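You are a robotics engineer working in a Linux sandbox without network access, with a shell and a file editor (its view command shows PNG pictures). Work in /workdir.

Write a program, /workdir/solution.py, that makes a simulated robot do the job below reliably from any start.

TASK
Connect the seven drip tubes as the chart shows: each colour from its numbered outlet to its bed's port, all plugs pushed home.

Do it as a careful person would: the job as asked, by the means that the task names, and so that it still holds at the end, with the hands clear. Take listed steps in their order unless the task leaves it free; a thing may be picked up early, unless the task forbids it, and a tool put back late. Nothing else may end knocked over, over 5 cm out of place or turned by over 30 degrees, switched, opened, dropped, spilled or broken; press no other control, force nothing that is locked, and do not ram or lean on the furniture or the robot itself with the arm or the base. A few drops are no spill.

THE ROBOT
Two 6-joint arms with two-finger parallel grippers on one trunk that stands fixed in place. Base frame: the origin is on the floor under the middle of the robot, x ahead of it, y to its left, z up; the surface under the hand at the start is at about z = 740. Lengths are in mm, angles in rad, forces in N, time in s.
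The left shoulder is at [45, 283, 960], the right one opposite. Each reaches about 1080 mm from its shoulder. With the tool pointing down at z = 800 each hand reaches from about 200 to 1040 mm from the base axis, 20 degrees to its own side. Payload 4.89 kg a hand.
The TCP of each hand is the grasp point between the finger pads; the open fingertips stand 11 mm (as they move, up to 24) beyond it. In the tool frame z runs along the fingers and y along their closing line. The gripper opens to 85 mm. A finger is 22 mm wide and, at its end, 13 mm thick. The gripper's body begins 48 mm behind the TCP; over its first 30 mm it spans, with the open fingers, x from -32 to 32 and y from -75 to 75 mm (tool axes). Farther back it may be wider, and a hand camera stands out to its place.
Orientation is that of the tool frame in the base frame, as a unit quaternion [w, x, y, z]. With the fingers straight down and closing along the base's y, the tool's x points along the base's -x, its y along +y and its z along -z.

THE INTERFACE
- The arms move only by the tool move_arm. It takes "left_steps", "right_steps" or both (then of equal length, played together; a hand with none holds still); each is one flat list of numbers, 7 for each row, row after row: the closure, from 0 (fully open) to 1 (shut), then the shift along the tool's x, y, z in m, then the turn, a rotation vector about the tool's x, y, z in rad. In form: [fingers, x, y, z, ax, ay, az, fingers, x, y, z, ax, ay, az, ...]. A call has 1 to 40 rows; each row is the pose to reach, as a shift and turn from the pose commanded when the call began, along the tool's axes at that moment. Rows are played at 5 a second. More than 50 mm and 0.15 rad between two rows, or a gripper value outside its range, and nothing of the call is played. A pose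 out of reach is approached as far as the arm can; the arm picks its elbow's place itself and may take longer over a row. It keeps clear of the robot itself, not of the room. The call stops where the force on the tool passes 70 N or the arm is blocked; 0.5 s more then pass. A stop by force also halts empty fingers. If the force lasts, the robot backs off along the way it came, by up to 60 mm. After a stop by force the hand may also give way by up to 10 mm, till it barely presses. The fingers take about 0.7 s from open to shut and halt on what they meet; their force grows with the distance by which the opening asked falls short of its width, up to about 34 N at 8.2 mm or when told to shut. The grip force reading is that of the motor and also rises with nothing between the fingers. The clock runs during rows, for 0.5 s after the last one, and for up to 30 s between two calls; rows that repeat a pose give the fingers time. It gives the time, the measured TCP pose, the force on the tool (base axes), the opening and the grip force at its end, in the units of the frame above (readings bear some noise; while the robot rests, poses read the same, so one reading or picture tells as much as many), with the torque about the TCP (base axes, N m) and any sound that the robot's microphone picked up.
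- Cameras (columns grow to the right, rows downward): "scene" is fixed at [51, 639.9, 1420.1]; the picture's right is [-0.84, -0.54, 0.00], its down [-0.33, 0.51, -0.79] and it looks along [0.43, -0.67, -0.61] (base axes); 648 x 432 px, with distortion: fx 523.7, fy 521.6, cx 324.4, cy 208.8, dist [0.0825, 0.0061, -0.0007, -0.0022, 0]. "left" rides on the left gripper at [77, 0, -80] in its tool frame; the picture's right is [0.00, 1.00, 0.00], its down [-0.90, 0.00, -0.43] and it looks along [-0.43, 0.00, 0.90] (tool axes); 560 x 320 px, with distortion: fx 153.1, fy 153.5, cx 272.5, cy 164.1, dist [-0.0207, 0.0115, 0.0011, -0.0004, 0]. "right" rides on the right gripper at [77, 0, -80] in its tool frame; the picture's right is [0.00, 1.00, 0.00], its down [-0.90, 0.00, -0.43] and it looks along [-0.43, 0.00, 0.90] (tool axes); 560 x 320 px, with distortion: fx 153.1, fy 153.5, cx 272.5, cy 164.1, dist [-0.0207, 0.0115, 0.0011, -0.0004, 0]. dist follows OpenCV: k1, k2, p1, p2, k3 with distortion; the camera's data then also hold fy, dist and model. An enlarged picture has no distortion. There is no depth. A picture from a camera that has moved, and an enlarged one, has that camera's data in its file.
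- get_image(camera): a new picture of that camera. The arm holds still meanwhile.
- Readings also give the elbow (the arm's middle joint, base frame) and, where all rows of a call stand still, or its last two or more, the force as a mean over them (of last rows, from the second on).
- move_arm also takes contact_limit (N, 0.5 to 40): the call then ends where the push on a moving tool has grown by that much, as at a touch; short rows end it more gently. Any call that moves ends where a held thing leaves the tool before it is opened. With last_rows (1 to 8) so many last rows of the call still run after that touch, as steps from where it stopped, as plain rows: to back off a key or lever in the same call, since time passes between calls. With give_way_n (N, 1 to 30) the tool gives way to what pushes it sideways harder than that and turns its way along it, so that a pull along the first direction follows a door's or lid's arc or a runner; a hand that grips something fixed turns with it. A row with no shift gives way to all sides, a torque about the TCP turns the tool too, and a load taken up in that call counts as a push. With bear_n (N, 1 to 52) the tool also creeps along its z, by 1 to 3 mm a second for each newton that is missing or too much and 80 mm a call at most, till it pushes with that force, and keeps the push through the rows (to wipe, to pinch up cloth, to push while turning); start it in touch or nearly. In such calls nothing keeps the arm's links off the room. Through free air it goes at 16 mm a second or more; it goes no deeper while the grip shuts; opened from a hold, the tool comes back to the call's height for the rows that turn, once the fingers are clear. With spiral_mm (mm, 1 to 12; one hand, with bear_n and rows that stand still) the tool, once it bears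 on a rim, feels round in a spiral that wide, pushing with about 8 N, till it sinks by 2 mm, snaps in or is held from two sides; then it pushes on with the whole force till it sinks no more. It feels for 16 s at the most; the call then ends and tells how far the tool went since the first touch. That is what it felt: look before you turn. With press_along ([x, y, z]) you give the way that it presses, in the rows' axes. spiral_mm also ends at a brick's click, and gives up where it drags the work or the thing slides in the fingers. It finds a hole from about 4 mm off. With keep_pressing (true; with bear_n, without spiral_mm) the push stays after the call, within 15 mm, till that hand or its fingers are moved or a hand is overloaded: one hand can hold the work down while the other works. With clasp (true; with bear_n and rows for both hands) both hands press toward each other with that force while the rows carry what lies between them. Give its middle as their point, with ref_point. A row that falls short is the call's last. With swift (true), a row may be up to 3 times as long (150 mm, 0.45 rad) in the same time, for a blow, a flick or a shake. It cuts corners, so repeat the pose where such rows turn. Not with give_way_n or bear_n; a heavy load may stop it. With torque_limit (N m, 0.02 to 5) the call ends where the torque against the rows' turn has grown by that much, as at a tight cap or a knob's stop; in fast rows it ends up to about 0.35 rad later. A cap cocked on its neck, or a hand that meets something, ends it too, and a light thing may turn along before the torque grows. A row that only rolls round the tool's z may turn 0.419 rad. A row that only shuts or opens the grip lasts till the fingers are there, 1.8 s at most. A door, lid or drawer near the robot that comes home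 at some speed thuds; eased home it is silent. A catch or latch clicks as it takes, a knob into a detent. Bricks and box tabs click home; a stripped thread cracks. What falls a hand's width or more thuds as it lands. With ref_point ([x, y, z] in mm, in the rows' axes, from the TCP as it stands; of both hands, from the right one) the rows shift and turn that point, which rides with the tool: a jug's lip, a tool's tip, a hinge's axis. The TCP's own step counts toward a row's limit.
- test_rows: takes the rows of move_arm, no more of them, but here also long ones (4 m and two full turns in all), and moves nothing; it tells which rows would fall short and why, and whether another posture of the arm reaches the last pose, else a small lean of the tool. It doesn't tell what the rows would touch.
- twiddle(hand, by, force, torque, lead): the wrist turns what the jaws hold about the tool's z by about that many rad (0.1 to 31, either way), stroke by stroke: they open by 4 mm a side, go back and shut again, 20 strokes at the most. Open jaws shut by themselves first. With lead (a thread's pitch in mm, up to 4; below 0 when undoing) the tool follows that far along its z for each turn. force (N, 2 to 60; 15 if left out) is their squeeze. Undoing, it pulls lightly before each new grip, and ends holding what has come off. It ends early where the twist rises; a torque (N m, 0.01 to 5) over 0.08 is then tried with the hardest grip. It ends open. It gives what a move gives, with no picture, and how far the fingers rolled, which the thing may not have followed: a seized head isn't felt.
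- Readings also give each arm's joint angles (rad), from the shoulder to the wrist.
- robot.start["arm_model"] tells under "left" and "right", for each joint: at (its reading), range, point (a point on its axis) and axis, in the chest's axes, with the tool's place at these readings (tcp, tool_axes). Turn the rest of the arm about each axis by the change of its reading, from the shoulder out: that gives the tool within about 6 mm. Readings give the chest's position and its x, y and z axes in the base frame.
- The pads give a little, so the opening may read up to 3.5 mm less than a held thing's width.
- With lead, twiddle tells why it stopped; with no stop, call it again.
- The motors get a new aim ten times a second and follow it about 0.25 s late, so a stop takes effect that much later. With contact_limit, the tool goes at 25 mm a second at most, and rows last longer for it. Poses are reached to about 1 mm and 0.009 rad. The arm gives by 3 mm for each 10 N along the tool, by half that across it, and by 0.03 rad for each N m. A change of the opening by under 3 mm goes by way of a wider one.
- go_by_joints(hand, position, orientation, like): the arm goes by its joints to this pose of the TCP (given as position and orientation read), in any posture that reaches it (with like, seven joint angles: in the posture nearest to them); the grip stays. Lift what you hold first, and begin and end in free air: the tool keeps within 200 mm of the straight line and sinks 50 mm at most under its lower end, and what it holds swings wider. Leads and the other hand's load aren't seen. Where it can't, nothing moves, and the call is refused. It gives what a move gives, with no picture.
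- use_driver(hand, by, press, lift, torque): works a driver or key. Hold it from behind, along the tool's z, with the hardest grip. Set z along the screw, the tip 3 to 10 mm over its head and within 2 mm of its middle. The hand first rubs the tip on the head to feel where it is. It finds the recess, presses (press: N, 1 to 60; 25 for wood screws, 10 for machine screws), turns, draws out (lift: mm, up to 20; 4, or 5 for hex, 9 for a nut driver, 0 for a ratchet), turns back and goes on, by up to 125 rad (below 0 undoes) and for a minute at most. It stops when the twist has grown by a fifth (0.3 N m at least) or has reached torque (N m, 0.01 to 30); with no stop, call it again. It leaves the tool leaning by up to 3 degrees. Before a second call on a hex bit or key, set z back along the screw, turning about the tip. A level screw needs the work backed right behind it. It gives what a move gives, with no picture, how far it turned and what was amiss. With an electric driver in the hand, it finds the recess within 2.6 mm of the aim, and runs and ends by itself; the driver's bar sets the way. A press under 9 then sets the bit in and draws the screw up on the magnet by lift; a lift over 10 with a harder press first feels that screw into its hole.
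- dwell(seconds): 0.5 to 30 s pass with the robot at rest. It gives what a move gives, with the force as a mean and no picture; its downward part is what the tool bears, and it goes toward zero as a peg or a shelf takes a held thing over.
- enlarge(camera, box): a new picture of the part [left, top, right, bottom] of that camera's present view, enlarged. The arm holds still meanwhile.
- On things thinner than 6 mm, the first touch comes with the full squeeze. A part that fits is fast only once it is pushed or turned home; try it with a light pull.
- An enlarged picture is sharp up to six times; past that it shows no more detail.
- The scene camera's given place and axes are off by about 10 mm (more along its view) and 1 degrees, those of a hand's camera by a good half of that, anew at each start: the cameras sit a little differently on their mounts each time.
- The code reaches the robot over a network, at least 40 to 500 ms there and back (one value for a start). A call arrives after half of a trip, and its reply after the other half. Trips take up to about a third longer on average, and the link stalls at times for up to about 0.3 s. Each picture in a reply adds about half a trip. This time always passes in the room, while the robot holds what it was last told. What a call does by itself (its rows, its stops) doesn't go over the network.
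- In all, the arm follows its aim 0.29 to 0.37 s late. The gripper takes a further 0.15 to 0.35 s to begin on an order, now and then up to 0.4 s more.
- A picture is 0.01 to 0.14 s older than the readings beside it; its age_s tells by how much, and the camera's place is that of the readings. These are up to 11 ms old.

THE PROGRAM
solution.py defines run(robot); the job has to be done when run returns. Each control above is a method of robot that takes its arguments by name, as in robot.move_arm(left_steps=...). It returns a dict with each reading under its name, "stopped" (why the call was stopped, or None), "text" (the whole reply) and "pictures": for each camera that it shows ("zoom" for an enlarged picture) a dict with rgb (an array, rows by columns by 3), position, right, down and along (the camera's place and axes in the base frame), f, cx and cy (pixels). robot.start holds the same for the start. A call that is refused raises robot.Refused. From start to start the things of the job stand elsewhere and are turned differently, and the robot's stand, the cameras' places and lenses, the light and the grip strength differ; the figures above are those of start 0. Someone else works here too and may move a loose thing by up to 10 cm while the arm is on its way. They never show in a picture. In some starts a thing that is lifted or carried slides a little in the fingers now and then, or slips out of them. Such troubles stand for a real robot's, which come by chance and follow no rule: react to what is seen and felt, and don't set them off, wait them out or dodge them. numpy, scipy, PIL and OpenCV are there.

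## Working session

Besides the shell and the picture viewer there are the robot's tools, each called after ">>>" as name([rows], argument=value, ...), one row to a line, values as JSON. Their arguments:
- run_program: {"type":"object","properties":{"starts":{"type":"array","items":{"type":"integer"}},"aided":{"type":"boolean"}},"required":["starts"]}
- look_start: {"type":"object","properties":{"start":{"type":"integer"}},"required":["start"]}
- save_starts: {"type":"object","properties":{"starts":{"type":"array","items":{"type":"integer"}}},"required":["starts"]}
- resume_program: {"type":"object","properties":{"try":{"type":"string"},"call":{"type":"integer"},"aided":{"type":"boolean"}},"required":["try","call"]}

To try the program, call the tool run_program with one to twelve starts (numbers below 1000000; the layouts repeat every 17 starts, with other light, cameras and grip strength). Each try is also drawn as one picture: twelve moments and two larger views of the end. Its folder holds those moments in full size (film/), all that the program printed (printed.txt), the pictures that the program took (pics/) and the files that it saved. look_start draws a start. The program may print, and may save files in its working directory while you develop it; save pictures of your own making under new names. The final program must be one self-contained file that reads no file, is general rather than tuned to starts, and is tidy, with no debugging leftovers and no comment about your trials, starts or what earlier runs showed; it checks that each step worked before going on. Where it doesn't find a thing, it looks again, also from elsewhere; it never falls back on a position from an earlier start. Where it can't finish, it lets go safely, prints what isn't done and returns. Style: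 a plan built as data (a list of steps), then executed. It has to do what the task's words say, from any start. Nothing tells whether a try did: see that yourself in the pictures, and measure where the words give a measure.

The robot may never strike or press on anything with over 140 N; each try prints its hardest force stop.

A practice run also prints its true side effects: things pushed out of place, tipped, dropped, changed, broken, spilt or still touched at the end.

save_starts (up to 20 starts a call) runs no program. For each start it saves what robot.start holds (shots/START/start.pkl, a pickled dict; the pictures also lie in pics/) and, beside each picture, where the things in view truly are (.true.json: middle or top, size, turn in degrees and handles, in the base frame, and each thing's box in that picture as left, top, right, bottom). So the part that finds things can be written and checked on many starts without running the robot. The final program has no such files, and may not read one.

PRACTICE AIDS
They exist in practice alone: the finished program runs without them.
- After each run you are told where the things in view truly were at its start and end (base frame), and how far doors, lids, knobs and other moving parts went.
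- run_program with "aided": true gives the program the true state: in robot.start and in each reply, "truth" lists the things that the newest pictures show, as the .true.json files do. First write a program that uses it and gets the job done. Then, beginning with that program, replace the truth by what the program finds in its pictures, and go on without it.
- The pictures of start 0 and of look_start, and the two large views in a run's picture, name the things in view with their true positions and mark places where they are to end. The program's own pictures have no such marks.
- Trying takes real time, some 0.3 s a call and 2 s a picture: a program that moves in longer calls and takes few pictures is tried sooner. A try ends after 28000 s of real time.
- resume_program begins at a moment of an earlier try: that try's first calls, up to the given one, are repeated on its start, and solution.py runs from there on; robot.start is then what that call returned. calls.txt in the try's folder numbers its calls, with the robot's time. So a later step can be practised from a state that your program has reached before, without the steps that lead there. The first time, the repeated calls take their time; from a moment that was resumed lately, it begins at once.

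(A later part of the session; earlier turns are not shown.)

```bash
cd /workdir && cat src/b_manifold.py src/c_bench.py
```

```text
# ---------------------------------------------------------------- seeing the manifold
def yellowness(image):
    r, g, b = np.moveaxis(image, -1, 0)
    return (np.minimum(r, 1.25 * g) + g) / 2 - b


def port_places():
    return np.array([[0, y, 0] for y in PORTS.values()], float)


def disc(radius, size, pitch):
    r = np.hypot(*(np.indices((2 * size + 1,) * 2) - size)) * pitch
    return np.clip((radius - r) / pitch + .5, 0, 1).astype(np.float32)


def ring_kernel(pitch, surround):
    """Weights that compare a port's brass ring with its bore, and with the block round it."""
    size = int((17 if surround else 8) / pitch)
    bore = disc(BORE_R, size, pitch)
    ring = disc(RING_R - 1 if surround else BORE_R + 2, size, pitch) - bore
    rest = bore + disc(17, size, pitch) - disc(13, size, pitch) if surround else bore - disc(BORE_R - 2, size, pitch)
    return ring / ring.sum() - rest / rest.sum()


def face_grid(manifold, ys, zs):
    y, z = np.meshgrid(ys, zs)
    return manifold.at(np.stack([np.zeros_like(y), y, z], -1))


def find_manifold(views):
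    """Sweep the row of ports through the room; returns its pose and how many ports it explains."""
    pitch, kernel = 2.5, ring_kernel(2.5, True)
    ys, zs = np.arange(-600, 650, pitch), np.arange(-30, 31, pitch)
    brass = [np.clip(yellowness(v.image) / (v.image.mean(2) + 30), 0, .6) for v in views]
    offsets = np.round(port_places()[:, 1] / pitch).astype(int)
    best = (0.0, None)
    for x, yaw in itertools.product(np.arange(400, 1000, 10.0), np.arange(-9, 10, 3.0)):
        plane = Pose(np.array([x, 0, BENCH_Z + PORT_HEIGHT]), turn(Z, yaw))
        grid = face_grid(plane, ys, zs)
        rings = 0
        for view, image in zip(views, brass):
            response = cv2.filter2D(view.sample(image, grid) * view.sees(grid).astype(np.float32), -1, kernel)
            rings = rings + np.clip(cv2.dilate(response, np.ones((3, 3))) / .2, 0, 1)
        score = sum(np.roll(rings, -k, axis=1) for k in offsets)
        i, j = np.unravel_index(score.argmax(), score.shape)
        if score[i, j] > best[0]:
            best = (score[i, j], Pose(grid[i, j], plane.R))
    return best[1], best[0]


def find_bore(view, manifold, y, reach):
    """The pixel of the bore that is expected within reach (mm) of this place on the manifold, or None."""
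    pitch = .25
    span = np.arange(-reach - 8, reach + 8 + pitch / 2, pitch)
    grid = face_grid(manifold, y + span, span)
    if not view.sees(manifold.at([[0, y + a, b] for a in (-9, 9) for b in (-9, 9)])).all():
        return None
    patch = view.sample(view.image, grid)
    brass, kernel = yellowness(patch), ring_kernel(pitch, False)
    response = cv2.matchTemplate(brass, kernel, cv2.TM_CCORR)
    i, j = np.unravel_index(response.argmax(), response.shape)
    if not (0 < i < len(response) - 1 and 0 < j < len(response) - 1):
        return None
    shift = [(a - c) / (2 * (a - 2 * b + c)) for a, b, c in (response[i, j - 1:j + 2], response[i - 1:i + 2, j])]
    centre = np.array([0, y - reach + (j + shift[0]) * pitch, -reach + (i + shift[1]) * pitch])
    angle = np.linspace(0, 2 * np.pi, 16, endpoint=False)
    circle = np.stack([0 * angle, np.cos(angle), np.sin(angle)], -1)
    inner, outer = yellowness(view.sample(view.image, manifold.at(centre + np.array([3.5 * circle, 6.2 * circle]))))
    step = outer - inner
    if np.median(step) < 12 or step.min() < .35 * np.median(step):
        return None
    return view.project(manifold.at(centre))


def calibrate(views, guess):
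    """Fit the manifold's pose and both camera mounts to the bores seen.

    Returns the pose, the mounts, and for each hand the number of pictures that agree with them.
    """
    spread = np.array([4, 4, 4, .01, .01, .01])

    def unpack(v):
        mounts = {h: v[4 + 6 * i:10 + 6 * i] * spread for i, h in enumerate(HANDS)}
        for view in views:
            view.set_mount(mounts[view.hand])
        return Pose(guess.p + v[:3], turn(Z, v[3]) @ guess.R), mounts

    def misses(v):
        pose = unpack(v)[0]
        return [view.project(pose.at(np.outer(list(bores), Y))) - list(bores.values()) for view, bores in seen]

    def residuals(v):
        """A shift common to one picture's bores counts once: it comes from that picture's pose reading."""
        return np.concatenate([v[4:]] + [np.r_[m.mean(0) / .4, (m - m.mean(0)).ravel() / .2] for m in misses(v)])

    v = np.zeros(16)
    for reach, scale in ((16, 10.0), (6, 3.0), (2, 1.5)):
        pose = unpack(v)[0]
        seen = [(view, {y: find_bore(view, pose, y, reach) for y in PORTS.values()}) for view in views]
        seen = [(view, {y: b for y, b in bores.items() if b is not None}) for view, bores in seen]
        seen = [(view, bores) for view, bores in seen if len(bores) >= 2]
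        v = least_squares(residuals, v, loss="soft_l1", f_scale=scale).x
    agree = [view.hand for (view, _), m in zip(seen, misses(v)) if np.median(np.linalg.norm(m, axis=1)) < 1]
    return *unpack(v), {h: agree.count(h) for h in HANDS}


# ---------------------------------------------------------------- seeing the tubes on the bench
# colour: its hue, the spread of that, and its least saturation
HUES = {"red": (358, 11, .33), "orange": (25, 8, .33), "yellow": (52, 8, .33), "green": (128, 25, .25),
        "blue": (220, 12, .37), "purple": (275, 20, .25), "brass": (38, 6, .3), "pin": (38, 12, .24)}


def ramp(x, low, high):
    return np.clip((x - low) / (high - low), 0, 1)


def likeness(view, colour):
    """For each pixel, from 0 to 1: how much it looks like this colour."""
    hue, saturation, value = cv2.split(cv2.cvtColor(view.image, cv2.COLOR_RGB2HSV))
    hue -= 6 * ramp(np.float32(view.rgb[..., 0]), 242, 253)     # overexposed red drifts towards yellow
    if colour == "white":
        return ramp(saturation, .3, .18) * ramp(value, 50, 80)
    middle, width, least = HUES[colour]
    off = np.abs((hue - middle + 180) % 360 - 180)
    return ramp(off, width + 4, width) * ramp(saturation, least - .06, least + .06) * ramp(value, 15, 30)


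def across(d):
    return np.stack([-d[..., 1], d[..., 0]], -1)


def heading(angle):
    return np.stack([np.cos(angle), np.sin(angle)], -1)


def peaks(points, scores, apart, most):
    """The indices of the best points that lie at least this far apart."""
    order, chosen = np.argsort(-scores)[:20000], []
    while len(order) and len(chosen) < most:
        chosen.append(order[0])
        order = order[np.linalg.norm(points[order] - points[order[0]], axis=1) > apart]
    return chosen


def fenced(points, colours):
    """From 0 to 1: how far these points lie under or inside the loops of these tubes, once they are connected."""
    inside = np.zeros(len(points))
    for colour in colours:
        a, b = (PORTS[port] for port in CHART[colour])
        radius = np.hypot(points[:, 0] / 185, (points[:, 1] - (a + b) / 2) / (abs(a - b) / 2 + 45))
        inside = np.maximum(inside, ramp(radius, 1.05, .85))
    return inside


class BenchMap:
    """The bench from above, one cell to the mm, in the manifold's x and y."""
    CORNER, SHAPE, STEP = np.array([-380, -400]), (400, 860), 5.0

    def __init__(self, views, manifold):
        x, y = np.indices(self.SHAPE) + self.CORNER[:, None, None]
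        cells = manifold.at(np.stack([x, y, 0 * x + TUBE_R + 1 - PORT_HEIGHT], -1))
        self.maps, total = dict.fromkeys([*CHART, "brass", "thing"], 0.0), 1e-9
        for view in views:
            u = view.project(cells)
            weight = ramp(np.minimum(u, np.array(view.rgb.shape[1::-1]) - 1 - u).min(-1), 0, 300) ** 8
            weight = (weight * 1e12).astype(np.float32)
            for name, layer in self.layers(view).items():
                self.maps[name] = self.maps[name] + weight * view.sample(layer, cells)
            total = total + weight
        self.maps = {name: np.float32(layer / total) for name, layer in self.maps.items()}
        self.maps["white"][(x < -BENCH_DEPTH) | (x > -15)] = 0          # the paving and the labels are white too
        self.manifold = manifold

    @staticmethod
    def layers(view):
        layers = {colour: likeness(view, colour) for colour in [*CHART, "brass"]}
        grey = view.image.mean(2)
        levels = np.clip(grey, 0, 255).astype(np.uint8)
        around = cv2.medianBlur(levels, 41) + 1.0
        sunlit = np.percentile(grey, 75)
        lit = np.maximum(cv2.dilate(cv2.medianBlur(levels, 61), np.ones((61, 61))), .97 * sunlit)
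        unlike_bench = np.maximum(ramp(grey / lit, .86, .76), ramp(grey / lit, 1.01, 1.07))
        layers["white"] = (layers["white"] * ramp(grey / around, 1.03, 1.13) * unlike_bench).astype(np.float32)
        vivid = ramp(1 - view.image.min(2) / view.image.max(2), .35, .5)
        white = layers["white"] * ramp(grey / around, 1.08, 1.18)
        layers["thing"] = np.max([vivid, white, ramp(grey / sunlit, .2, .12)], axis=0).astype(np.float32)
        return layers

    def value(self, name, points):
        return lookup(self.maps[name], (points - self.CORNER)[..., ::-1])

    def mean(self, name, points, directions, along, aside):
        """The layer's mean over a pattern of offsets, laid at each point in its direction."""
        sideways = across(directions)
        places = np.array([points + a * directions + b * sideways for a in along for b in aside])
        return self.value(name, places).mean(0)

    def plugness(self, colour, rears, directions):
        """How much it looks as if a plug began at these points and pointed this way."""
        body = self.mean(colour, rears, directions, (7, 13, 19, 25), (-5, 0, 5))
        beside = self.mean(colour, rears, directions, (-6, 8, 22, 36), (-11, 11))
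        neck = self.mean(colour, rears, directions, (-9, -5, 34, 39), (-6, 6))
        pin = self.mean("brass", rears, directions, (32, 35, 38), (-1, 1))
        tail = self.mean(colour, rears, directions, (-8, -14, -20), (-1, 1))
        ahead = self.mean(colour, rears, directions, (47, 53), (-1, 1))
        return (body - beside - neck) * (.5 + .2 * pin + .3 * (tail - ahead))

    def tubeness(self, colour, points, directions):
        core = self.mean(colour, points, directions, (-1, 1), (-1.5, 0, 1.5))
        return core - .7 * self.mean(colour, points, directions, (0,), (-5.5, 5.5))

    def starts(self, colour, measure, width):
        """The likeliest places, at least this wide, to follow a tube from: points, headings and scores."""
        solid = cv2.blur(self.maps[colour], (width, width))[::2, ::2]
        middles = np.argwhere(solid > .7) * 2.0 + self.CORNER
        middles = middles[::len(middles) // 1500 + 1]
        angles = np.tile(np.radians(np.arange(0, 360, 10.0)), len(middles))
        rears = np.repeat(middles, 36, axis=0) - 16 * heading(angles)
        scores = measure(colour, rears, heading(angles))
        best = peaks(rears + 16 * heading(angles), scores, 14, 5)
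        return [(rears[k], angles[k], scores[k]) for k in best if scores[k] > .2]

    def follow(self, colour, rear, angle):
        """Follow a tube for half its length, keeping the best ways at each step: score and line."""
        bends = np.radians(np.arange(-20, 21, 4.0))
        lines, angles, scores = rear[None, None], np.array([angle + np.pi]), np.zeros(1)
        for _ in range(int(TUBE_LENGTH / 2 / self.STEP)):
            parent = np.repeat(np.arange(len(scores)), len(bends))
            bend = np.tile(bends, len(scores))
            angles = angles[parent] + bend
            tips = lines[parent, -1] + self.STEP * heading(angles)
            scores = scores[parent] + self.tubeness(colour, tips, heading(angles)) - 4 * bend ** 2
            order = np.argsort(-scores)
            states = np.round(np.c_[tips / 1.5, angles / .1])[order] @ [1e6, 1e3, 1]
            kept = order[np.sort(np.unique(states, return_index=True)[1])[:100]]
            lines = np.concatenate([lines[parent[kept]], tips[kept, None]], 1)
            retraced = (np.linalg.norm(lines[:, :-8] - lines[:, -1:], axis=2) < 4).any(1)
            angles, scores = angles[kept], scores[kept] - retraced
        return scores.max() / lines.shape[1], lines[scores.argmax()]

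    def legs(self, colour):
        """The middle lines of this tube's two halves, each from its plug on; with both plugs hidden, any stretch."""
        for measure, width, least, most in ((self.plugness, 9, .85, 2), (self.tubeness, 3, 1.4, 1)):
            starts = self.starts(colour, measure, width)
            traced = [(*self.follow(colour, rear, angle), start) for rear, angle, start in starts]
            traced.sort(key=lambda leg: -leg[0] - leg[2])
            lines = [line for score, line, start in traced if score > .35 and score + start > least]
            if lines:
                return lines[:most]
        return []

    def covered(self, colour, legs):
        """About how many mm of this tube and its plugs lie under other tubes."""
        lines = [np.vstack([line[0] + 25 * unit(line[0] - line[1]), line]) for line in legs]
        points = np.vstack([np.linspace(a, b, int(np.linalg.norm(b - a) + .5), endpoint=False)
                            for line in lines for a, b in zip(line, line[1:])])
        others = np.max([self.value(other, points) for other in CHART if other != colour], axis=0)
        return np.sum(others - self.value(colour, points) > .6) + 20 * (2 - len(legs))

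    def crowding(self, points, directions):
        """From 0 to 1: how much lies where fingers astride these points would come down."""
        return np.max([self.mean("thing", points, directions, (a - 2, a, a + 2), (side * (b - 1), side * (b + 1)))
                       for a in range(-11, 12, 4) for b in range(8, 24, 3) for side in (-1, 1)], axis=0)

    def pinches(self, colour, legs, best_reach, shunned):
        """The places to pinch this tube: their points, their directions toward the nearer plug, and their costs."""
        points = np.vstack([line[4:-2] for line in legs])
        directions = unit(np.vstack([line[2:-4] - line[6:] for line in legs]))
        reach = np.concatenate([np.arange(4, len(line) - 2) * self.STEP for line in legs])
        seen = self.mean(colour, points, directions, range(-12, 13, 3), (0,))
        x, y = points.T
        ahead, aside, _ = self.manifold.at(np.c_[points, 0 * x]).T
        costs = (np.abs(reach - best_reach) / 50 + 4 * self.crowding(points, directions) + 6 * (1 - seen)
                 + 20 * ramp(x, -90, -45) + 20 * ramp(-x, BENCH_DEPTH - 20, BENCH_DEPTH + 10)
                 + 20 * ramp(y, 325, 395) + 20 * ramp(-y, 265, 335)             # other things stand on either side
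                 + 4 * ramp(ahead - .6 * np.maximum(np.abs(aside), 200), 170, 20)       # cramped by the robot's body
                 + 20 * ramp(-directions[:, 0], .55, .8))
        for place in shunned:
            costs += 3 * ramp(np.linalg.norm(points - place, axis=1), 25, 10)
        return points, directions, costs

    def recentre(self, colour, point, direction):
        """The point and direction of this colour's tube close to the expected ones."""
        along, aside, swing = np.mgrid[-8:9:4, -14:14.1:.5, -24:25:4].reshape(3, -1)
        points = point + np.outer(along, direction) + np.outer(aside, across(direction))
        directions = heading(np.arctan2(direction[1], direction[0]) + np.radians(swing))
        seen = np.mean([self.tubeness(colour, points + a * directions, directions) for a in range(-12, 13, 4)], axis=0)
        centred = self.mean(colour, points, directions, range(-12, 13, 4), (-2.5, 2.5))
        away = (aside / 40) ** 2 + (along / 50) ** 2
        k = np.argmax(seen + .3 * centred - .3 * self.crowding(points, directions) - away)
        if seen[k] < .4:
            raise Trouble(f"the {colour} tube is no longer where it was seen")
        return points[k], directions[k]
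```

```bash
cd /workdir && cat src/d_plug.py
```

```text
# ---------------------------------------------------------------- seeing a plug
def downward_directions(n):
    """Evenly spread directions within 60 degrees of straight down."""
    z, angle = (np.arange(n) + .5) / 2 / n - 1, np.arange(n) * np.pi * (3 - 5 ** .5)
    return np.c_[np.sqrt(1 - z * z)[:, None] * heading(angle), z]


class PlugFit:
    """Fits a plug's outline to pictures. A plug is given by its shoulder, where the pin begins, and its axis."""
    # points of the outline: place along the axis, radius, angle from the side round the forward rim
    OUTLINE = np.array([(x, PLUG_R, 0) for x in (-21, -16, -12, -8, -5, -2)]
                       + [(-.3, PLUG_R - .5, .6), (-.3, PLUG_R - .5, .95), (-34, TUBE_R, 0), (-39, TUBE_R, 0)]
                       + [(x, PIN_R, 0) for x in (2, 4.5, 7, 9.5, 12)]
                       + [(PIN_LENGTH - .2, PIN_R - .4, angle) for angle in (.8, 1.3)])
    ON_PIN = OUTLINE[:, 0] > 0

    def __init__(self, views, colour):
        self.views, self.layers = views, []
        self.random = np.random.default_rng(0)
        for view in views:
            logs = np.log(cv2.GaussianBlur(view.image, (0, 0), .7) + 15)
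            shades = logs - .6 * logs.mean(2, keepdims=True)
            self.layers.append(np.dstack([shades, likeness(view, colour), likeness(view, "pin")]).astype(np.float32))

    def outline(self, view, shoulders, axes, margin):
        """The outline's points for this view, widened by the margin: [plug, side, point, xyz]."""
        x, radius, angle = self.OUTLINE.T
        sight = unit(shoulders - view.camera.p)
        aside = unit(np.cross(axes, sight))
        slant = (axes * sight).sum(-1, keepdims=True)
        hidden = np.clip(PLUG_R * slant / np.sqrt(1.001 - slant ** 2), 0, PIN_LENGTH - 1)
        x = np.where(self.ON_PIN, hidden + x * (1 - hidden / PIN_LENGTH), x)
        forward = (radius * np.abs(slant) + margin) * np.sin(angle)
        middle = (shoulders[:, None] + x[..., None] * axes[:, None]
                  + forward[..., None] * np.cross(sight, aside)[:, None])
        width = ((radius + margin) * np.cos(angle))[:, None] * aside[:, None]
        return np.stack([middle + width, middle - width], 1)

    def matches(self, shoulders, axes, margin):
        """From 0 to 1, how well each outline point lies on an edge of the right colour: [view, plug, point]."""
        out = []
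        for view, layers in zip(self.views, self.layers):
            inner, outer = (view.sample(layers, self.outline(view, shoulders, axes, m)) for m in (-margin, margin))
            contrast = np.linalg.norm(inner[..., :3] - outer[..., :3], axis=-1)
            brass = inner[..., 4].max(1, keepdims=True)         # one side of the pin may bear a highlight
            colour = np.where(self.ON_PIN, brass, inner[..., 3])
            out.append((colour * contrast / (contrast + .2)).mean(1) * view.sees(shoulders)[:, None])
        return np.array(out)

    def parts(self, shoulders, axes, margin):
        """How well the body and the pin match: [part, view, plug]."""
        matches = self.matches(shoulders, axes, margin)
        return np.array([matches[..., ~self.ON_PIN].mean(2), matches[..., self.ON_PIN].mean(2)])

    def refine(self, shoulder, axis, prior=lambda shoulders, axes: 0, reach=3.0):
        """The best fit near this one, and its score."""
        mean, spread = np.r_[shoulder, 20 * axis], np.eye(6) * reach ** 2
        pixel = max(view.camera.local(shoulder)[2] / view.f for view in self.views)
        for margin in np.geomspace(2, 1.3 * pixel, 16):
            tried = self.random.multivariate_normal(mean, spread + np.eye(6) * (.12 * margin) ** 2, 500)
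            shoulders, axes = tried[:, :3], unit(tried[:, 3:])
            scores = self.matches(shoulders, axes, margin).mean((0, 2)) + prior(shoulders, axes)
            best = np.c_[shoulders, 20 * axes][np.argsort(-scores)[:40]]
            mean, spread = best.mean(0), 1.3 * np.cov(best.T)
        shoulder, axis = mean[:3], unit(mean[3:])
        return shoulder, axis, self.matches(shoulder[None], axis[None], 1).mean()

    def search(self, points):
        """The likeliest plugs with their pin at one of these points, each with its poorest match in any view."""
        pinness = 1
        for view, layers in zip(self.views, self.layers):
            scale = view.f / view.camera.local(points.mean(0))[2]
            body, pin, broad = (cv2.GaussianBlur(layers[..., k], (0, 0), mm * scale)
                                for k, mm in ((3, 3), (4, 1.5), (4, 8)))
            beside = cv2.dilate(body, np.ones((int(30 * scale),) * 2))
            pinness = pinness * view.sample(np.maximum(pin - .7 * broad, 0) * beside, points) * view.sees(points)
        pins = points[peaks(points, pinness, 3.5, 200)]
        axes = np.tile(downward_directions(100), (len(pins), 1))
        shoulders = np.repeat(pins, 100, axis=0) - 8 * axes
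        scores = self.parts(shoulders, axes, 2.2).prod((0, 1))
        found = [self.refine(shoulders[k], axes[k]) for k in peaks(shoulders - 20 * axes, scores, 8, 8)]
        found = [(shoulder, axis, self.parts(shoulder[None], axis[None], 1).min()) for shoulder, axis, _ in found]
        return sorted(found, key=lambda plug: -plug[2])

    def held(self, fingers, expected):
        """The pose of the plug that lies between these fingers about as expected, and how well its pin fits."""
        def between_pads(shoulders, axes):
            return -.1 * (fingers.local(shoulders)[:, 1] ** 2 + (20 * axes @ fingers.R[:, 1]) ** 2)

        x, z, pitch = np.mgrid[-12:12.1:1.5, -12:12.1:1.5, -30:31:6].reshape(3, -1)
        shoulders = expected.at(np.c_[x, 0 * x, z])
        axes = np.insert(heading(np.radians(pitch)), 1, 0, axis=1) @ expected.R.T
        scores = self.matches(shoulders, axes, 1.2).mean((0, 2))
        fits = [self.refine(shoulders[k], axes[k], between_pads, 1.0) for k in peaks(shoulders, scores, 2, 3)]
        shoulder, axis, _ = max(fits, key=lambda fit: fit[2])
        axis = unit(axis - (axis @ fingers.R[:, 1]) * fingers.R[:, 1])
        pin = self.parts(shoulder[None], axis[None], .6)[1].min()
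        return Pose(fingers.at(fingers.local(shoulder) * [1, 0, 1]), frame(axis, -fingers.R[:, 2])), pin
```

```bash
cd /workdir && sed -n 1,330p src/e_job.py
```

```text
# ---------------------------------------------------------------- doing the job
def holding(pitch):
    """The tool's pose in the frame of a plug that it holds, leaning forward by this much."""
    R = tool(0, pitch)
    return Pose(-18 * X - 15 * R[:, 2], R)


def bearing(azimuth, elevation):
    return turn(Z, azimuth) @ turn(Y, -elevation) @ X


def camera_at(point, R):
    """The tool pose with this orientation that puts the hand's camera at this point."""
    return Pose(point, R @ CAMERA.R) @ CAMERA.inv()


def aimed(point, azimuth, dip, twist, distance):
    """The tool pose from which the hand's camera looks straight at this point."""
    R = tool(azimuth, 64.5 - dip) @ CAMERA.R @ turn(Z, twist)
    return Pose(point - distance * R[:, 2], R) @ CAMERA.inv()


def hand_for(colour, port):
    """Each hand serves the tube's end on its own side."""
    return "left" if PORTS[port] == max(PORTS[p] for p in CHART[colour]) else "right"


class Job:
    HOLD = holding(22)
    REACHES = (100, 150, 60, 125)           # how far from a plug to pinch a tube
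    PATIENCE = 9                            # setbacks after which a tube is left alone

    def __init__(self, robot):
        self.arms = Arms(robot)
        self.manifold = None
        self.colour = None                  # the tube being worked on
        self.seated = set()                 # ports with their plug home
        self.setbacks = dict.fromkeys(CHART, 0)
        self.shunned = []                   # places where a pinch has failed

    # ------------------------------------------------------------ state and places
    def holds(self, hand):
        """What the hand holds, going by its opening: "tube", "plug" or None."""
        width = self.arms.opening(hand) if self.arms.grip[hand] == 1 else 0
        return "tube" if 3.5 < width < 7.5 else "plug" if 12.5 < width < 17 else None

    def hand_with(self, thing):
        hands = [h for h in HANDS if self.holds(h) == thing]
        if not hands:
            raise Trouble(f"the {self.colour} {thing} is no longer in the hand")
        return hands[0]

    def ends_seated(self, colour):
        return len(self.seated.intersection(CHART[colour]))

    def open_tubes(self):
        return [colour for colour in CHART if self.ends_seated(colour) < 2 and self.setbacks[colour] < self.PATIENCE]

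    def varied(self, colour, choices):
        """Another of the choices after each setback with this tube."""
        return choices[self.setbacks[colour] % len(choices)]

    def place(self, x, y, height, R):
        """A pose given in the manifold's x and y, and by its height above the bench."""
        return self.manifold @ Pose(np.array([x, y, height - PORT_HEIGHT], float), R)

    def port(self, name, hand):
        """The pose of a plug that is home in this port, rolled so that the hand leans outward."""
        return self.place(0, PORTS[name], PORT_HEIGHT, turn(X, -12 * SIDE[hand]))

    @property
    def middle(self):
        """The y on the manifold where the hands meet."""
        return np.clip(-self.manifold.p[1], -100, 150)

    def height(self, hand):
        return self.manifold.local(self.arms.pose[hand].p)[2] + PORT_HEIGHT

    def rest(self, hand):
        return self.place(-170, self.middle + 330 * SIDE[hand], 360, tool())

    def go(self, ways, **options):
        stopped = self.arms.move(ways, **options)
        if stopped:
            raise Trouble(stopped)
        for hand, way in ways.items():
            miss = self.arms.pose[hand].inv() @ (way[-1] if isinstance(way, list) else way)
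            if np.linalg.norm(miss.p) > 15 or np.linalg.norm(rotvec(miss.R)) > .1:
                raise Trouble(f"the {hand} hand fell short of its goal")

    def stow(self, hand):
        """Take a hand to its resting place: up from the bench, or out from under the other hand, first."""
        pose, way = self.arms.pose[hand], []
        if self.height(hand) < 130:
            way = [pose.shifted((140 - self.height(hand)) * Z)]
        elif pose.R[2, 2] > -.6:
            short = 170 - (self.manifold.local(pose.p)[1] - self.middle) * SIDE[hand]
            way = [pose.shifted(self.manifold.R @ Y * max(short, 0) * SIDE[hand])]
        self.go({hand: way + [self.rest(hand)]})

    # ------------------------------------------------------------ steps
    def locate_manifold(self):
        arms = self.arms
        arms.grip = dict.fromkeys(HANDS, closure(16))
        for back, apart in ((340, 170), (300, 230), (420, 200)):
            self.go({h: Pose(np.array([back, apart * SIDE[h], BENCH_Z + 290]), tool(0, 35)) for h in HANDS}, settle=1)
            views = [arms.look(h, [back + 300, 130 * SIDE[h], BENCH_Z + PORT_HEIGHT], 2.5) for h in HANDS]
            guess, score = find_manifold(views)
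            if score < 9:
                continue
            aim, views = {"left": guess.at(190 * Y), "right": guess.at(-150 * Y)}, []
            for way in ((0, 25, 0, 240), (-35, 30, -25, 220), (-25, 35, 25, 220), (0, 35, 35, 210),
                        (0, 55, 0, 220), (0, 35, -35, 210), (25, 35, -25, 220), (35, 30, 25, 220)):
                self.go({h: aimed(aim[h], *way) for h in HANDS}, settle=3)
                views += [arms.look(h, aim[h], 2.6) for h in HANDS]
            manifold, mounts, agreeing = calibrate(views, guess)
            if min(agreeing.values()) >= 5:
                self.manifold, arms.mount = manifold, mounts
                return
        raise Trouble("the manifold was not found")

    def survey(self, shift):
        """Map the bench from above; the shift changes the point of view and the shadows."""
        over = {"left": 235 + shift, "right": -145 + shift}
        self.arms.grip = dict.fromkeys(HANDS, closure(16))
        eyes = {h: self.place(-215, over[h], 450, tool(0, -10)) for h in HANDS}
        self.go({h: camera_at(eyes[h].p, eyes[h].R) for h in HANDS}, settle=2)
        views = [self.arms.look(h, self.manifold.at([x, over[h], -PORT_HEIGHT]), 3.3)
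                 for h in HANDS for x in (-90, -320)]
        return BenchMap(views, self.manifold)

    def choose_pinch(self):
        """The loose tube that lies most free and whose loop will least shut in the others, and where to pinch it."""
        loose = [colour for colour in self.open_tubes() if not self.ends_seated(colour)]
        loops = [colour for colour in CHART if self.ends_seated(colour)]

        def costs(colour, loops):
            points, _, plain = places[colour]
            return plain + 9 * fenced(points, loops)

        def drawback(colour):
            shut_in = sum(costs(other, loops + [colour]).min() - costs(other, loops).min()
                          for other in places if other != colour)
            return (costs(colour, loops).min() + min(bench.covered(colour, legs[colour]), 30) / 4 + .4 * shut_in
                    + 2 * self.setbacks[colour] - max(line[0, 0] for line in legs[colour]) / 150)

        for shift in np.roll([0, 90, -90], -len(self.shunned)):
            bench = self.survey(shift)
            legs = {colour: bench.legs(colour) for colour in loose}
            places = {colour: bench.pinches(colour, legs[colour], self.varied(colour, self.REACHES), self.shunned)
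                      for colour in loose if legs[colour]}
            choices = [colour for colour in places if costs(colour, loops).min() < 18]
            if choices:
                colour = min(choices, key=drawback)
                k = costs(colour, loops).argmin()
                return colour, places[colour][0][k], places[colour][1][k]
        raise Trouble("no loose tube was found")

    def pick_up_tube(self):
        arms = self.arms
        self.colour = None
        self.colour, point, direction = self.choose_pinch()
        hand = "left" if point[1] > self.middle else "right"
        out_of_the_way = {OTHER[hand]: self.rest(OTHER[hand])}

        def above(gap):
            """The fingers astride the tube and leaning along it, this far short of the bench."""
            R = tool(np.degrees(np.arctan2(direction[1], direction[0])), lean)
            down = self.place(*point, FINGER_WIDTH / 2 * abs(np.sin(np.radians(lean))), R)
            return down.shifted(-(FINGERTIP + gap) * down.R[:, 2])

        self.shunned.append(point)
        for lean in (0, -10, 10, -20, 20, -30):         # close to the robot, the wrist has to keep off its body
            if arms.can_reach({hand: above(-5).shifted(-15 * X), **out_of_the_way}):
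                break
        else:
            raise Trouble(f"the {self.colour} tube is out of reach there")
        self.go({hand: above(75), **out_of_the_way}, settle=2)
        close_up = BenchMap([arms.look(hand, above(-FINGERTIP).at(15 * X), 2.2)], self.manifold)
        point, direction = close_up.recentre(self.colour, point, direction)
        self.go({hand: above(60)})
        if not arms.move({hand: above(12)}, step=5, contact_limit=5):
            arms.move({hand: above(-4)}, step=2, contact_limit=4)
            arms.fingers(hand, 0)
        if self.holds(hand) != "tube":
            raise Trouble(f"the fingers missed the {self.colour} tube")
        x = point[0] if point[0] > -170 else np.clip(point[0], -250, -200)      # within a loop: straight up
        if arms.move({hand: [above(80), self.place(x, point[1], 300, above(0).R)]}, step=5, contact_limit=8):
            if self.holds(hand):
                arms.move({hand: above(30)}, step=5, contact_limit=8)
                arms.fingers(hand, 20)
            raise Trouble(f"the {self.colour} tube did not come up")
        self.shunned.clear()

    def put_down(self, hand):
        """Lay what the hand holds along the bench, behind the loops, and let go."""
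        self.stow(OTHER[hand])
        across_bench = tool(-60 * SIDE[hand])
        y = self.middle / 2 + 50 * SIDE[hand]
        self.go({hand: self.place(-240, y, 300, across_bench)}, step=20)
        self.arms.move({hand: self.place(-240, y, 60, across_bench)}, step=5, contact_limit=8)
        self.arms.fingers(hand, 30)

    def grasp_for(self, hand, shoulder, axis):
        """The pose to grasp a dangling plug from the side, or None if the bench or the other hand is in the way."""
        grasp = Pose(shoulder, frame(axis, self.manifold.R @ bearing(70 * SIDE[hand], 0))) @ self.HOLD
        lowest = min(self.manifold.local(grasp.at([[0, 0, 0], [0, 0, -400]]))[:, 2]) + PORT_HEIGHT
        gap = self.arms.pose[OTHER[hand]].p - shoulder
        return grasp if lowest > 145 and grasp.R[2, 2] < .3 and gap[2] > 70 and np.linalg.norm(gap) > 135 else None

    def find_dangling(self, hand):
        """Look from three sides for a plug that hangs under the other hand; returns the pose to grasp it.

        A faint plug counts once it has been found in the same place from two sets of viewpoints.
        """
        side, earlier = SIDE[hand], []
        for height, distance, dip in ((235, 240, 22), (270, 270, 14), (250, 290, 30), (205, 260, 20)):
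            if not self.holds(OTHER[hand]):
                raise Trouble(f"the {self.colour} tube has slipped out")
            target, views = self.place(-195, self.middle, height, np.eye(3)), []
            for azimuth, rise, yaw in ((112, 0, 85), (90, 12, 78), (68, 0, 68)):
                eye = target.at(distance * bearing(side * azimuth, dip + rise))
                self.go({hand: camera_at(eye, target.R @ tool(side * yaw, -72))}, settle=2)
                views.append(self.arms.look(hand, target.p, 2.5))
            box = target.at(np.mgrid[-126:121:3, -165:100:3, -95:96:3].reshape(3, -1).T * [1, side, 1])
            plugs = [plug for plug in PlugFit(views, self.colour).search(box) if plug[2] > .22]
            choices = []
            for shoulder, axis, score in plugs:
                grasp = self.grasp_for(hand, shoulder, axis)
                again = any(np.linalg.norm(shoulder - s) < 3.5 and axis @ a > .97 for s, a, _ in earlier)
                if grasp and (score > .38 or again):
                    choices.append((target.local(shoulder) @ [1, -side / 2, 1] - 300 * score, grasp))
            if choices:
                return min(choices, key=lambda choice: choice[0])[1]
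            earlier += plugs
        raise Trouble(f"no {self.colour} plug was seen dangling")

    def side_by_side(self, height=260):
        """Bring the hands, a plug in each, next to each other; the lower one first comes out from under the other."""
        lower = min(HANDS, key=self.height)
        pose = self.arms.pose[lower]
        short = 120 - (pose.p - self.arms.pose[OTHER[lower]].p)[1] * SIDE[lower]
        if short > 0:
            self.go({lower: pose.shifted(self.manifold.R @ Y * short * SIDE[lower])}, step=30)
        self.go({h: self.place(-180, self.middle + 100 * SIDE[h], height, tool(0, 22)) for h in HANDS})

    def take_plug(self):
        """One hand lets the tube dangle; the other takes the plug that hangs lowest."""
        arms = self.arms
        pinched = "tube" in map(self.holds, HANDS)
        giver = self.hand_with("tube" if pinched else "plug")
        taker = OTHER[giver]
        side = SIDE[taker]
        swing = self.varied(self.colour, (0, -45, 45))
        if pinched:
            shown = self.place(-215, self.middle, 440, tool((swing - 20) * side))
        else:
            shown = self.place(-180, self.middle - 70 * side, 450, tool((swing - 35) * side, 22))
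        arms.grip[taker] = closure(40)
        self.stow(taker)
        self.go({giver: shown}, step=30, eased=True)
        arms.wait(10 if pinched else 2)                 # the swinging dies down
        grasp = self.find_dangling(taker)
        self.go({taker: grasp.shifted(-60 * grasp.R[:, 2])})
        self.go({taker: grasp}, step=12, settle=1)
        arms.fingers(taker, 0)
        if self.holds(taker) != "plug":
            arms.fingers(taker, 40)
            self.go({taker: grasp.shifted(-80 * grasp.R[:, 2])})
            raise Trouble(f"the fingers missed the {self.colour} plug")
        if pinched:
            arms.fingers(giver, 30)
            self.go({giver: shown.shifted(40 * Z)})
        else:
            self.side_by_side()

    def inspect(self, hand, port):
        """Bring the plug before its port; the other hand's camera tells the tool's pose in the plug's frame."""
        arms, other = self.arms, OTHER[hand]
        plug = self.place(-75, PORTS[port], 115, turn(Z, -20 * SIDE[hand]))
        for back, height in ((-75, 115), (-60, 160)):
            beside = self.place(back, PORTS[port] - 200 * SIDE[hand], height, turn(Z, 20 * SIDE[hand]))
            self.go({hand: plug @ self.HOLD, other: beside @ self.HOLD}, step=35, settle=3)
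            if self.holds(hand) != "plug":
                raise Trouble(f"the {self.colour} plug has slipped out")
            view = arms.look(other, plug.p, 6)
            arms.look(hand, plug.p, 6)
            fingers = arms.pose[hand]
            seen, score = PlugFit([view], self.colour).held(fingers, fingers @ self.HOLD.inv())
            hold = seen.inv() @ fingers
            if score > .5 and 5 < np.degrees(np.arcsin(hold.R[0, 2])) < 40 and hold.at([-11, 0, FINGERTIP])[0] < 5:
                return hold
        if self.holds(other):                           # let it dangle from the other hand, or lay it on the bench
            self.side_by_side(430)
        else:
            down = [self.place(-185, PORTS[port], height, plug.R) @ self.HOLD for height in (115, 35)]
            arms.move({hand: down}, step=5, contact_limit=8)
        arms.fingers(hand, 30)
        raise Trouble(f"the {self.colour} plug lies badly in the fingers")

    def plug_in(self, end):
        arms = self.arms
        port = CHART[self.colour][end == "bed"]
        hand = hand_for(self.colour, port)
        socket = self.port(port, hand)

        def at(depth, up=0.0, aside=0.0):
            """The tool's pose with the pin's tip this deep in the port."""
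            return socket.shifted(self.manifold.R @ [depth - PIN_LENGTH, aside, up]) @ hold

        def depth():
            return socket.local((arms.pose[hand] @ hold.inv()).p)[0] + PIN_LENGTH

        for nudge in ((0, 0), (0, 0), (1, 0), (-1, 0), (0, 1), (0, -1)):
            hold = self.inspect(hand, port)
            self.go({hand: [at(-14, 65), at(-12)]}, step=15)
            self.go({hand: at(-6)}, step=4, settle=2)
            arms.look(hand, socket.p, 6)
            arms.heard = ""
            arms.move({hand: [at(-3, *nudge), at(5, *nudge)]}, step=.8, contact_limit=9)
            if depth() > 1.2:
                arms.move({hand: at(PIN_LENGTH + 4, *nudge)}, step=1.5, contact_limit=20)
            if depth() > 6 and self.holds(hand) == "plug":
                break
            self.go({hand: [at(-14), at(-14, 65)]}, step=15)
        else:
            raise Trouble(f"the {self.colour} plug does not find port {port}")
        for _ in range(2):
```

```bash
cd /workdir && sed -n 331,800p src/e_job.py; cat src/dev.py
```

```text
            arms.look(hand, socket.p, 6)
            if "snap" in arms.heard and depth() > PIN_LENGTH - 1.5:
                break
            stuck = min(depth(), PIN_LENGTH)            # the fingers may touch the port: grip farther back
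            arms.fingers(hand, 22)
            hold = self.HOLD.shifted(-4 * X)
            self.go({hand: at(stuck)}, step=3)
            arms.fingers(hand, 0)
            arms.move({hand: at(PIN_LENGTH + 6)}, step=1.5, contact_limit=22)
        if "snap" not in arms.heard:
            self.go({hand: [at(-14), at(-14, 65)]}, step=5)
            raise Trouble(f"the {self.colour} plug did not snap into port {port}")
        self.seated.add(port)
        arms.fingers(hand, 24)
        self.go({hand: [at(PIN_LENGTH - 3, 25), at(-30, 65)]}, step=15)

    def unplug(self, colour):
        """Pull out a tube's one seated plug, so that its loose end can be let dangle again."""
        self.colour = colour
        port, = self.seated.intersection(CHART[colour])
        hand = hand_for(colour, port)
        grasp = self.port(port, hand) @ self.HOLD.shifted(-X)
        above = grasp.shifted(self.manifold.R @ [-5, 0, 65])
        self.arms.grip[hand] = closure(26)
        self.park()
        self.go({hand: above})
        self.go({hand: grasp.shifted(20 * Z)}, step=10)
        self.arms.move({hand: grasp}, step=3, contact_limit=8)
        self.arms.fingers(hand, 0)
        if self.holds(hand) == "plug":
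            self.go({hand: grasp.shifted(self.manifold.R @ [-30, 0, 0])}, step=3)
            if self.holds(hand) != "plug":
                raise Trouble(f"the {colour} plug did not come out of port {port}")
        self.seated.remove(port)
        self.hand_with("plug")
        clear = [above.shifted(-25 * X), self.place(-180, PORTS[port], 330, tool(0, 22))]
        if self.arms.move({hand: clear}, step=5, contact_limit=8):
            self.arms.fingers(hand, 24)
            raise Trouble(f"the {colour} tube did not come free")

    def check_plugs(self):
        """See that each port taken for done bears a plug of its colour, with none of the pin showing."""
        tops = np.array([[[x, y, PLUG_R - .3] for x in xs for y in (-2, 0, 2)]
                         for xs in ((-4, -3, -2), (-20, -14, -8))])
        unseen = {port: colour for colour, ports in CHART.items() for port in ports if port in self.seated}
        aims = {"left": self.manifold.at(170 * Y), "right": self.manifold.at(-130 * Y)}
        self.colour, self.arms.grip = None, dict.fromkeys(HANDS, closure(16))
        for dip, distance in ((70, 300), (50, 280), (85, 330)):
            if unseen:
                self.go({h: aimed(aims[h], 0, dip, 0, distance) for h in HANDS}, settle=2)
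                for view in [self.arms.look(h, aims[h], 2.8) for h in HANDS]:
                    for port, colour in list(unseen.items()):
                        top = self.manifold.at(tops + PORTS[port] * Y)
                        if view.sees(top).all() and view.sample(likeness(view, colour), top).mean(1).min() > .45:
                            del unseen[port]
        if unseen:
            self.seated -= set(unseen)
            self.colour = next(iter(unseen.values()))
            raise Trouble("no plug is seen home in port " + ", ".join(unseen))

    def park(self):
        for hand in sorted(HANDS, key=self.height):
            self.stow(hand)

    # ------------------------------------------------------------ after a setback
    def note_setback(self):
        for colour in [self.colour] if self.colour else self.open_tubes():
            self.setbacks[colour] += 1 if self.colour else 3

    def recover(self):
        """Let go of what is of no use in the hands, and bring them to where the plan can go on from."""
        arms = self.arms
        giving_up = self.colour not in self.open_tubes()
        afresh = giving_up or self.setbacks[self.colour] % 3 == 0
        plugged = self.colour and self.ends_seated(self.colour)
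        for hand in sorted(HANDS, key=self.height):
            if self.holds(hand) == "plug" and self.height(hand) < 100:          # out of the port, and over the loops
                back = arms.pose[hand].shifted(self.manifold.R @ [-25, 0, 0])
                arms.move({hand: [back, back.shifted(65 * Z)]}, step=15)
        gripping = all(arms.grip[h] == 1 and arms.opening(h) > 3.5 for h in HANDS)
        if gripping and any(self.holds(h) != "plug" for h in HANDS):
            self.side_by_side(430)                      # an end that is let go shall hang free
        for hand in sorted(HANDS, key=self.height):
            held, partner = self.holds(hand), self.holds(OTHER[hand])
            if held and afresh and not plugged and not partner:
                self.put_down(hand)
            elif giving_up or not held or (held == "tube" and (plugged or partner)):
                arms.fingers(hand, max(24, arms.opening(hand)))
                self.stow(hand)
        if all(map(self.holds, HANDS)):
            self.side_by_side()


# ---------------------------------------------------------------- the plan
TUBE_STEPS = [("pick_up_tube",), ("take_plug",), ("take_plug",), ("plug_in", "bed"), ("plug_in", "outlet")]
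MOST_SETBACKS = 40


def build_plan(job):
    """The steps that remain, given what is plugged in and what the hands hold."""
    plan = []
    held = [job.holds(hand) for hand in HANDS]
    for colour in sorted(job.open_tubes(), key=lambda colour: (colour != job.colour, not job.ends_seated(colour))):
        if colour == job.colour and any(held):
            plan += TUBE_STEPS[1 + held.count("plug") + 2 * job.ends_seated(colour):]
        elif job.ends_seated(colour):
            plan += [("unplug", colour), *TUBE_STEPS[2:]]
        else:
            plan += TUBE_STEPS
    return plan + [("check_plugs",), ("park",)]


def execute(job, plan):
    """Carry out the steps in turn; returns whether all of them worked."""
    for name, *arguments in plan:
        try:
            getattr(job, name)(*arguments)
        except (Trouble, job.arms.robot.Refused) as error:
            print(f"{name}: {error}")
            return False
    return True


def run(robot):
    job = Job(robot)
    if execute(job, [("locate_manifold",)]):
        for _ in range(MOST_SETBACKS):
            if execute(job, build_plan(job)):
                break
            job.note_setback()
            execute(job, [("recover",)])
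        else:
            job.colour = None
            execute(job, [("recover",)])
    for colour, (outlet, bed) in CHART.items():
        if job.ends_seated(colour) < 2:
            print(f"Not done: the {colour} tube from outlet {outlet} to {bed}.")

# ---- development aids
import pickle, builtins, time, traceback, functools
_out=open('out.txt','w')
np.set_printoptions(suppress=True,precision=1,linewidth=200)
def log(*a): builtins.print(*a,file=_out,flush=True)
CUR=dict(step='',job=None,calls=0,views=0)
def keep(tag,**k):
    with open('log%02d.pkl'%(CUR['views']//50),'ab') as f: pickle.dump(dict(tag=tag,step=CUR['step'],call=CUR['calls'],colour=CUR['job'].colour if CUR['job'] else None,**k),f)
def vd(v): return dict(hand=v.hand,rgb=v.rgb,f=v.f,centre=v.centre,p=v.nominal.p,R=v.nominal.R,cp=v.camera.p,cR=v.camera.R)
def ypr(R): return Rotation.from_matrix(R@tool().T).as_euler('ZXY',degrees=True)[[0,2,1]]*[1,-1,1]
def loc(p):
    j=CUR['job']; return p if j is None or j.manifold is None else j.manifold.local(p)
def wrap(cls,name,after,before=None):
    f=getattr(cls,name)
    @functools.wraps(f)
    def g(self,*a,**k):
        if before: before(self,*a,**k)
        r=f(self,*a,**k)
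        if after: after(self,r,*a,**k)
        return r
    setattr(cls,name,g)
def _read(A,r,reply):
    CUR['calls']+=1
    CUR['heard']=CUR.get('heard','')+''.join(l for l in reply['text'].splitlines() if 'heard' in l)
wrap(Arms,'read',_read)
def _move(A,r,ways,**k):
    l=A.reply
    for h,w in ways.items():
        w=w[-1] if isinstance(w,list) else w
        log(f"  #{CUR['calls']-1} t={l['clock']} {h[0]}",loc(A.pose[h].p),'err',A.pose[h].p-w.p,round(np.degrees(np.linalg.norm(rotvec(A.pose[h].R.T@w.R))),1),'F',l[h+'_ft_force'],'op',l[h+'_opening'],(r or '')[:140],CUR.pop('heard',''))
    CUR['goal']={**CUR.get('goal',{}),**{h:(w[-1] if isinstance(w,list) else w) for h,w in ways.items()}}
wrap(Arms,'move',_move)
def _look(A,v,hand,point,zoom):
    CUR['calls']+=1;CUR['views']+=1;v.n=CUR['views']
    g=CUR.get('goal',{}).get(hand)
    if g is not None and zoom>5: log(f"  view {v.n} {hand[0]} err",np.array2string(A.pose[hand].p-g.p,precision=2),np.array2string(np.degrees(rotvec(A.pose[hand].R@g.R.T)),precision=2))
    keep('view',n=v.n,v=vd(v),point=np.array(point),truth=A.reply.get('truth'))
wrap(Arms,'look',_look)
def _search(F,r,points):
    o=[x for x in r if np.linalg.norm(x[0]-20*x[1]-r[0][0]+20*r[0][1])>5]
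    log('  search',F.views[0].n,loc(r[0][0]),np.round(r[0][1]*100),round(float(r[0][2]),2),'next',[round(float(x[2]),2) for x in o[:2]])
    keep('search',views=[v.n for v in F.views],r=r,lo=points.min(0),hi=points.max(0))
wrap(PlugFit,'search',_search)
def _pinch(j,r): log('  pinch',r[0],r[1],r[2],'views to',CUR['views'])
wrap(Job,'choose_pinch',_pinch)
wrap(BenchMap,'recentre',lambda B,r,*a:log('  recentre',r[0]-a[1],r[1]*100))
def _held(F,r,fingers,expected):
    H=r[0].inv()@fingers
    log('  inhand',F.views[0].n,np.array2string(H.p-Job.HOLD.p,precision=2),ypr(H.R)[1].round(1),round(float(r[1]),2));keep('inhand',hand=OTHER[F.views[0].hand],p=H.inv().p,R=H.inv().R,views=[CUR['views']-1,CUR['views']])
wrap(PlugFit,'held',_held)
def _begin(name):
    def b(j,*a):
        CUR['job']=j;CUR['step']=name;log(f"== {name} {a} {j.colour} call {CUR['calls']-1} cpu {time.process_time():.0f}")
        keep('state',state={k:((v.p,v.R) if isinstance(v,Pose) else v) for k,v in vars(j).items() if k!='arms'},mount=j.arms.mount,grip=dict(j.arms.grip))
    return b
for _n in ('locate_manifold','pick_up_tube','take_plug','plug_in','unplug','check_plugs','recover','put_down'):
    if hasattr(Job,_n): wrap(Job,_n,None,_begin(_n))
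def _bp(B,r,colour,legs,*a): log('   option',colour,len(legs),'cov',B.covered(colour,legs),'cost',round(r[2].min(),1),r[0][r[2].argmin()])
wrap(BenchMap,'pinches',_bp)
_ti=Trouble.__init__
def _t(self,*a): log('!! TROUBLE',*a);_ti(self,*a)
Trouble.__init__=_t
def _cr(A,r,goals):
    CUR['calls']+=1; log('  reach',r,[(h[0],loc(g.p),ypr(g.R)) for h,g in goals.items()][0])
wrap(Arms,'can_reach',_cr)
```

```bash
cd /workdir && cat t18.py; cat t14.py; cat off.py; cat sm.sh; ls runs | tail -30; grep -E "option|pinch|TROUBLE|== pick" runs/027_start29/out.txt | head -120
```

```text
from off import *
for d in sys.argv[1:]:
    L,V,m=runlog(d)
    for e in L:
        if e['tag']=='state' and e['step']=='pick_up_tube':
            n=min(k for k in V if V[k]['call']>e['call'])
            j=Job.__new__(Job);j.__dict__.update(e['state']);j.manifold=m;j.shunned=[]
            j.survey=lambda shift:BenchMap([mk(V[k]['v']) for k in range(n,n+4)],m)
            t=time.time()
            try: print(d,sorted(set(c for c in CHART if j.ends_seated(c))),j.choose_pinch(),round(time.time()-t,1))
            except Trouble as x: print(x)
from t5 import *
ims=[]
for a in sys.argv[1:]:
    d,n=a.split(':');L,V,m=runlog(d);n=int(n)
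    S=[e for e in L if e['tag']=='state' and e['call']<=V[n]['call']][-1]['state']['seated']
    done=[c for c in CHART if set(CHART[c])<=S]
    im,o,B=draw([mk(V[k]['v']) for k in range(n-3,n+1)],m,[c for c in CHART if c not in done],done);print(a,o);ims.append(im)
save('a',ims,2)
import glob,pickle,time,sys
import numpy as np
for f in sorted(glob.glob('/workdir/src/[a-e]_*.py')): exec(compile(open(f).read(),f,'exec'))
np.set_printoptions(suppress=True,precision=2,linewidth=200)
def load(f):
    out=[]
    with open(f,'rb') as fh:
        while True:
            try: out.append(pickle.load(fh))
            except EOFError: return out
def mk(d,mount=None):
    v=View(d['hand'],dict(rgb=d['rgb'],f=d['f'],cx=d['centre'][0],cy=d['centre'][1],position=d['p'],right=d['R'][:,0],down=d['R'][:,1],along=d['R'][:,2]),np.zeros(6) if mount is None else mount)
    if mount is None: v.camera=Pose(d['cp'],d['cR'])
    return v
def save(name,ims,cols=3):
    h=max(i.shape[0] for i in ims);w=max(i.shape[1] for i in ims);rows=-(-len(ims)//cols)
    W=np.zeros((rows*h,min(cols,len(ims))*w,3),np.uint8)
    for k,i in enumerate(ims):
        if i.ndim==2:i=np.dstack([i]*3)
        W[k//cols*h:k//cols*h+i.shape[0],k%cols*w:k%cols*w+i.shape[1]]=np.clip(i,0,255)
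    cv2.imwrite('/workdir/v/'+name+'.png',W[...,::-1])

def overlay(F,plugs,crop=None):
    ims=[]
    for v in F.views:
        k=2;im=cv2.resize(np.ascontiguousarray(v.rgb),None,fx=k,fy=k,interpolation=cv2.INTER_CUBIC)
        for i,(s,a,_) in enumerate(plugs):
            for u in v.project(F.outline(v,s[None],a[None],0)).reshape(-1,2):cv2.circle(im,tuple(np.int32(((u+.5)*k-.5)*16)),20,[(0,255,255),(255,0,255)][i>0],-1,cv2.LINE_AA,4)
        if crop:
            c=v.project(plugs[0][0]-5*plugs[0][1])*k;im=cv2.getRectSubPix(im,(crop,crop),tuple(np.clip(c,0,[1119,635])))
        else: im=cv2.resize(im,None,fx=.5,fy=.5,interpolation=cv2.INTER_AREA)
        ims.append(im)
    return ims
def runlog(d):
    L=[e for f in sorted(glob.glob(f'/workdir/runs/{d}/log*.pkl')) for e in load(f)];V={e['n']:e for e in L if e['tag']=='view'}
    S=[e for e in L if e['tag']=='state' and e['state']['manifold'] is not None]
    return L,V,(Pose(*S[0]['state']['manifold']) if S else None)
grep -n -E "^== (pick|unplug|check|park)|TROUBLE|pinch|search|inhand|blocked|passed|pop|thud" runs/$1/out.txt | sed 's/views to//; s/(array//; s/  */ /g' | cut -c1-${2:-130}
023_start3
023_start8
024_start18
024_start20
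024_start21
024_start23
024_start24
024_start27
024_start32
024_start33
025_start21
026_start20
026_start21
026_start24
026_start4
027_start17
027_start19
027_start22
027_start25
027_start26
027_start28
027_start29
027_start30
027_start31
027_start37
027_start38
027_start40
029_start0
029_start17
029_start18
== pick_up_tube () None call 27 cpu 10
   option red 2 cov 13 cost 0.6 [-169.5  249.7]
   option blue 2 cov 0 cost 0.3 [-155.8  155.3]
   option yellow 2 cov 0 cost 0.2 [-92.2 322.3]
   option green 2 cov 0 cost 0.0 [-203.9   99.2]
   option orange 2 cov 0 cost 2.9 [-180.8 -172.7]
   option purple 2 cov 5 cost 0.0 [-238.1 -182.7]
   option white 2 cov 0 cost 0.3 [-229.5  -98.2]
  pinch yellow [-92.2 322.3] [0.5 0.9] views to 22
== pick_up_tube () yellow call 94 cpu 28
   option red 2 cov 0 cost 0.4 [-155.5  247.3]
   option blue 2 cov 7 cost 1.3 [-102.8  140.8]
   option green 2 cov 0 cost 0.0 [-203.3   98.4]
   option orange 2 cov 0 cost 3.0 [-147.7 -141.7]
   option purple 2 cov 5 cost 0.0 [-238.2 -183. ]
   option white 2 cov 0 cost 0.3 [-230.4  -99.5]
  pinch red [-155.5  247.3] [ 1.  -0.1] views to 43
== pick_up_tube () red call 161 cpu 46
   option blue 2 cov 70 cost 2.9 [-189.   168.8]
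   option green 2 cov 0 cost 0.0 [-202.9   99.4]
   option orange 2 cov 0 cost 2.8 [-144.3 -142. ]
   option purple 2 cov 4 cost 0.0 [-238.2 -183. ]
   option white 2 cov 0 cost 0.3 [-230.7  -99.3]
  pinch green [-202.9   99.4] [ 0.9 -0.4] views to 64
== pick_up_tube () green call 228 cpu 60
   option blue 2 cov 30 cost 2.0 [-190.6  169.4]
   option orange 2 cov 0 cost 3.2 [-178.9 -175.3]
   option purple 2 cov 5 cost 0.1 [-236.3 -183.7]
   option white 2 cov 0 cost 0.3 [-230.7  -99.3]
  pinch white [-230.7  -99.3] [0.8 0.6] views to 85
== pick_up_tube () white call 306 cpu 78
   option blue 2 cov 29 cost 1.6 [-195.7  175.9]
   option orange 1 cov 29 cost 4.5 [-152.5 -140.9]
   option purple 2 cov 11 cost 0.0 [-221.3 -131.7]
  pinch purple [-221.3 -131.7] [ 1.  -0.3] views to 111
== pick_up_tube () purple call 373 cpu 92
   option blue 2 cov 38 cost 2.4 [-189.5  168.8]
   option orange 2 cov 11 cost 22.8 [-104.3 -192.5]
  pinch blue [-189.5  168.8] [ 0.7 -0.7] views to 132
== pick_up_tube () blue call 437 cpu 110
   option orange 2 cov 10 cost 21.4 [-104.  -191.5]
   option orange 2 cov 9 cost 20.5 [ -90.  -196.3]
   option orange 2 cov 10 cost 24.6 [ -90.5 -149.7]
!! TROUBLE no loose tube was found
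== pick_up_tube () None call 456 cpu 117
   option orange 2 cov 10 cost 22.7 [-104.1 -191.5]
   option orange 2 cov 9 cost 21.0 [ -90.3 -196.5]
   option orange 2 cov 11 cost 23.7 [ -13.  -175.7]
!! TROUBLE no loose tube was found
== pick_up_tube () None call 475 cpu 124
   option orange 2 cov 10 cost 22.5 [ -90.1 -194.6]
   option orange 2 cov 10 cost 20.2 [ -94.9 -195.2]
   option orange 2 cov 11 cost 23.5 [-114.1 -187.4]
!! TROUBLE no loose tube was found
```

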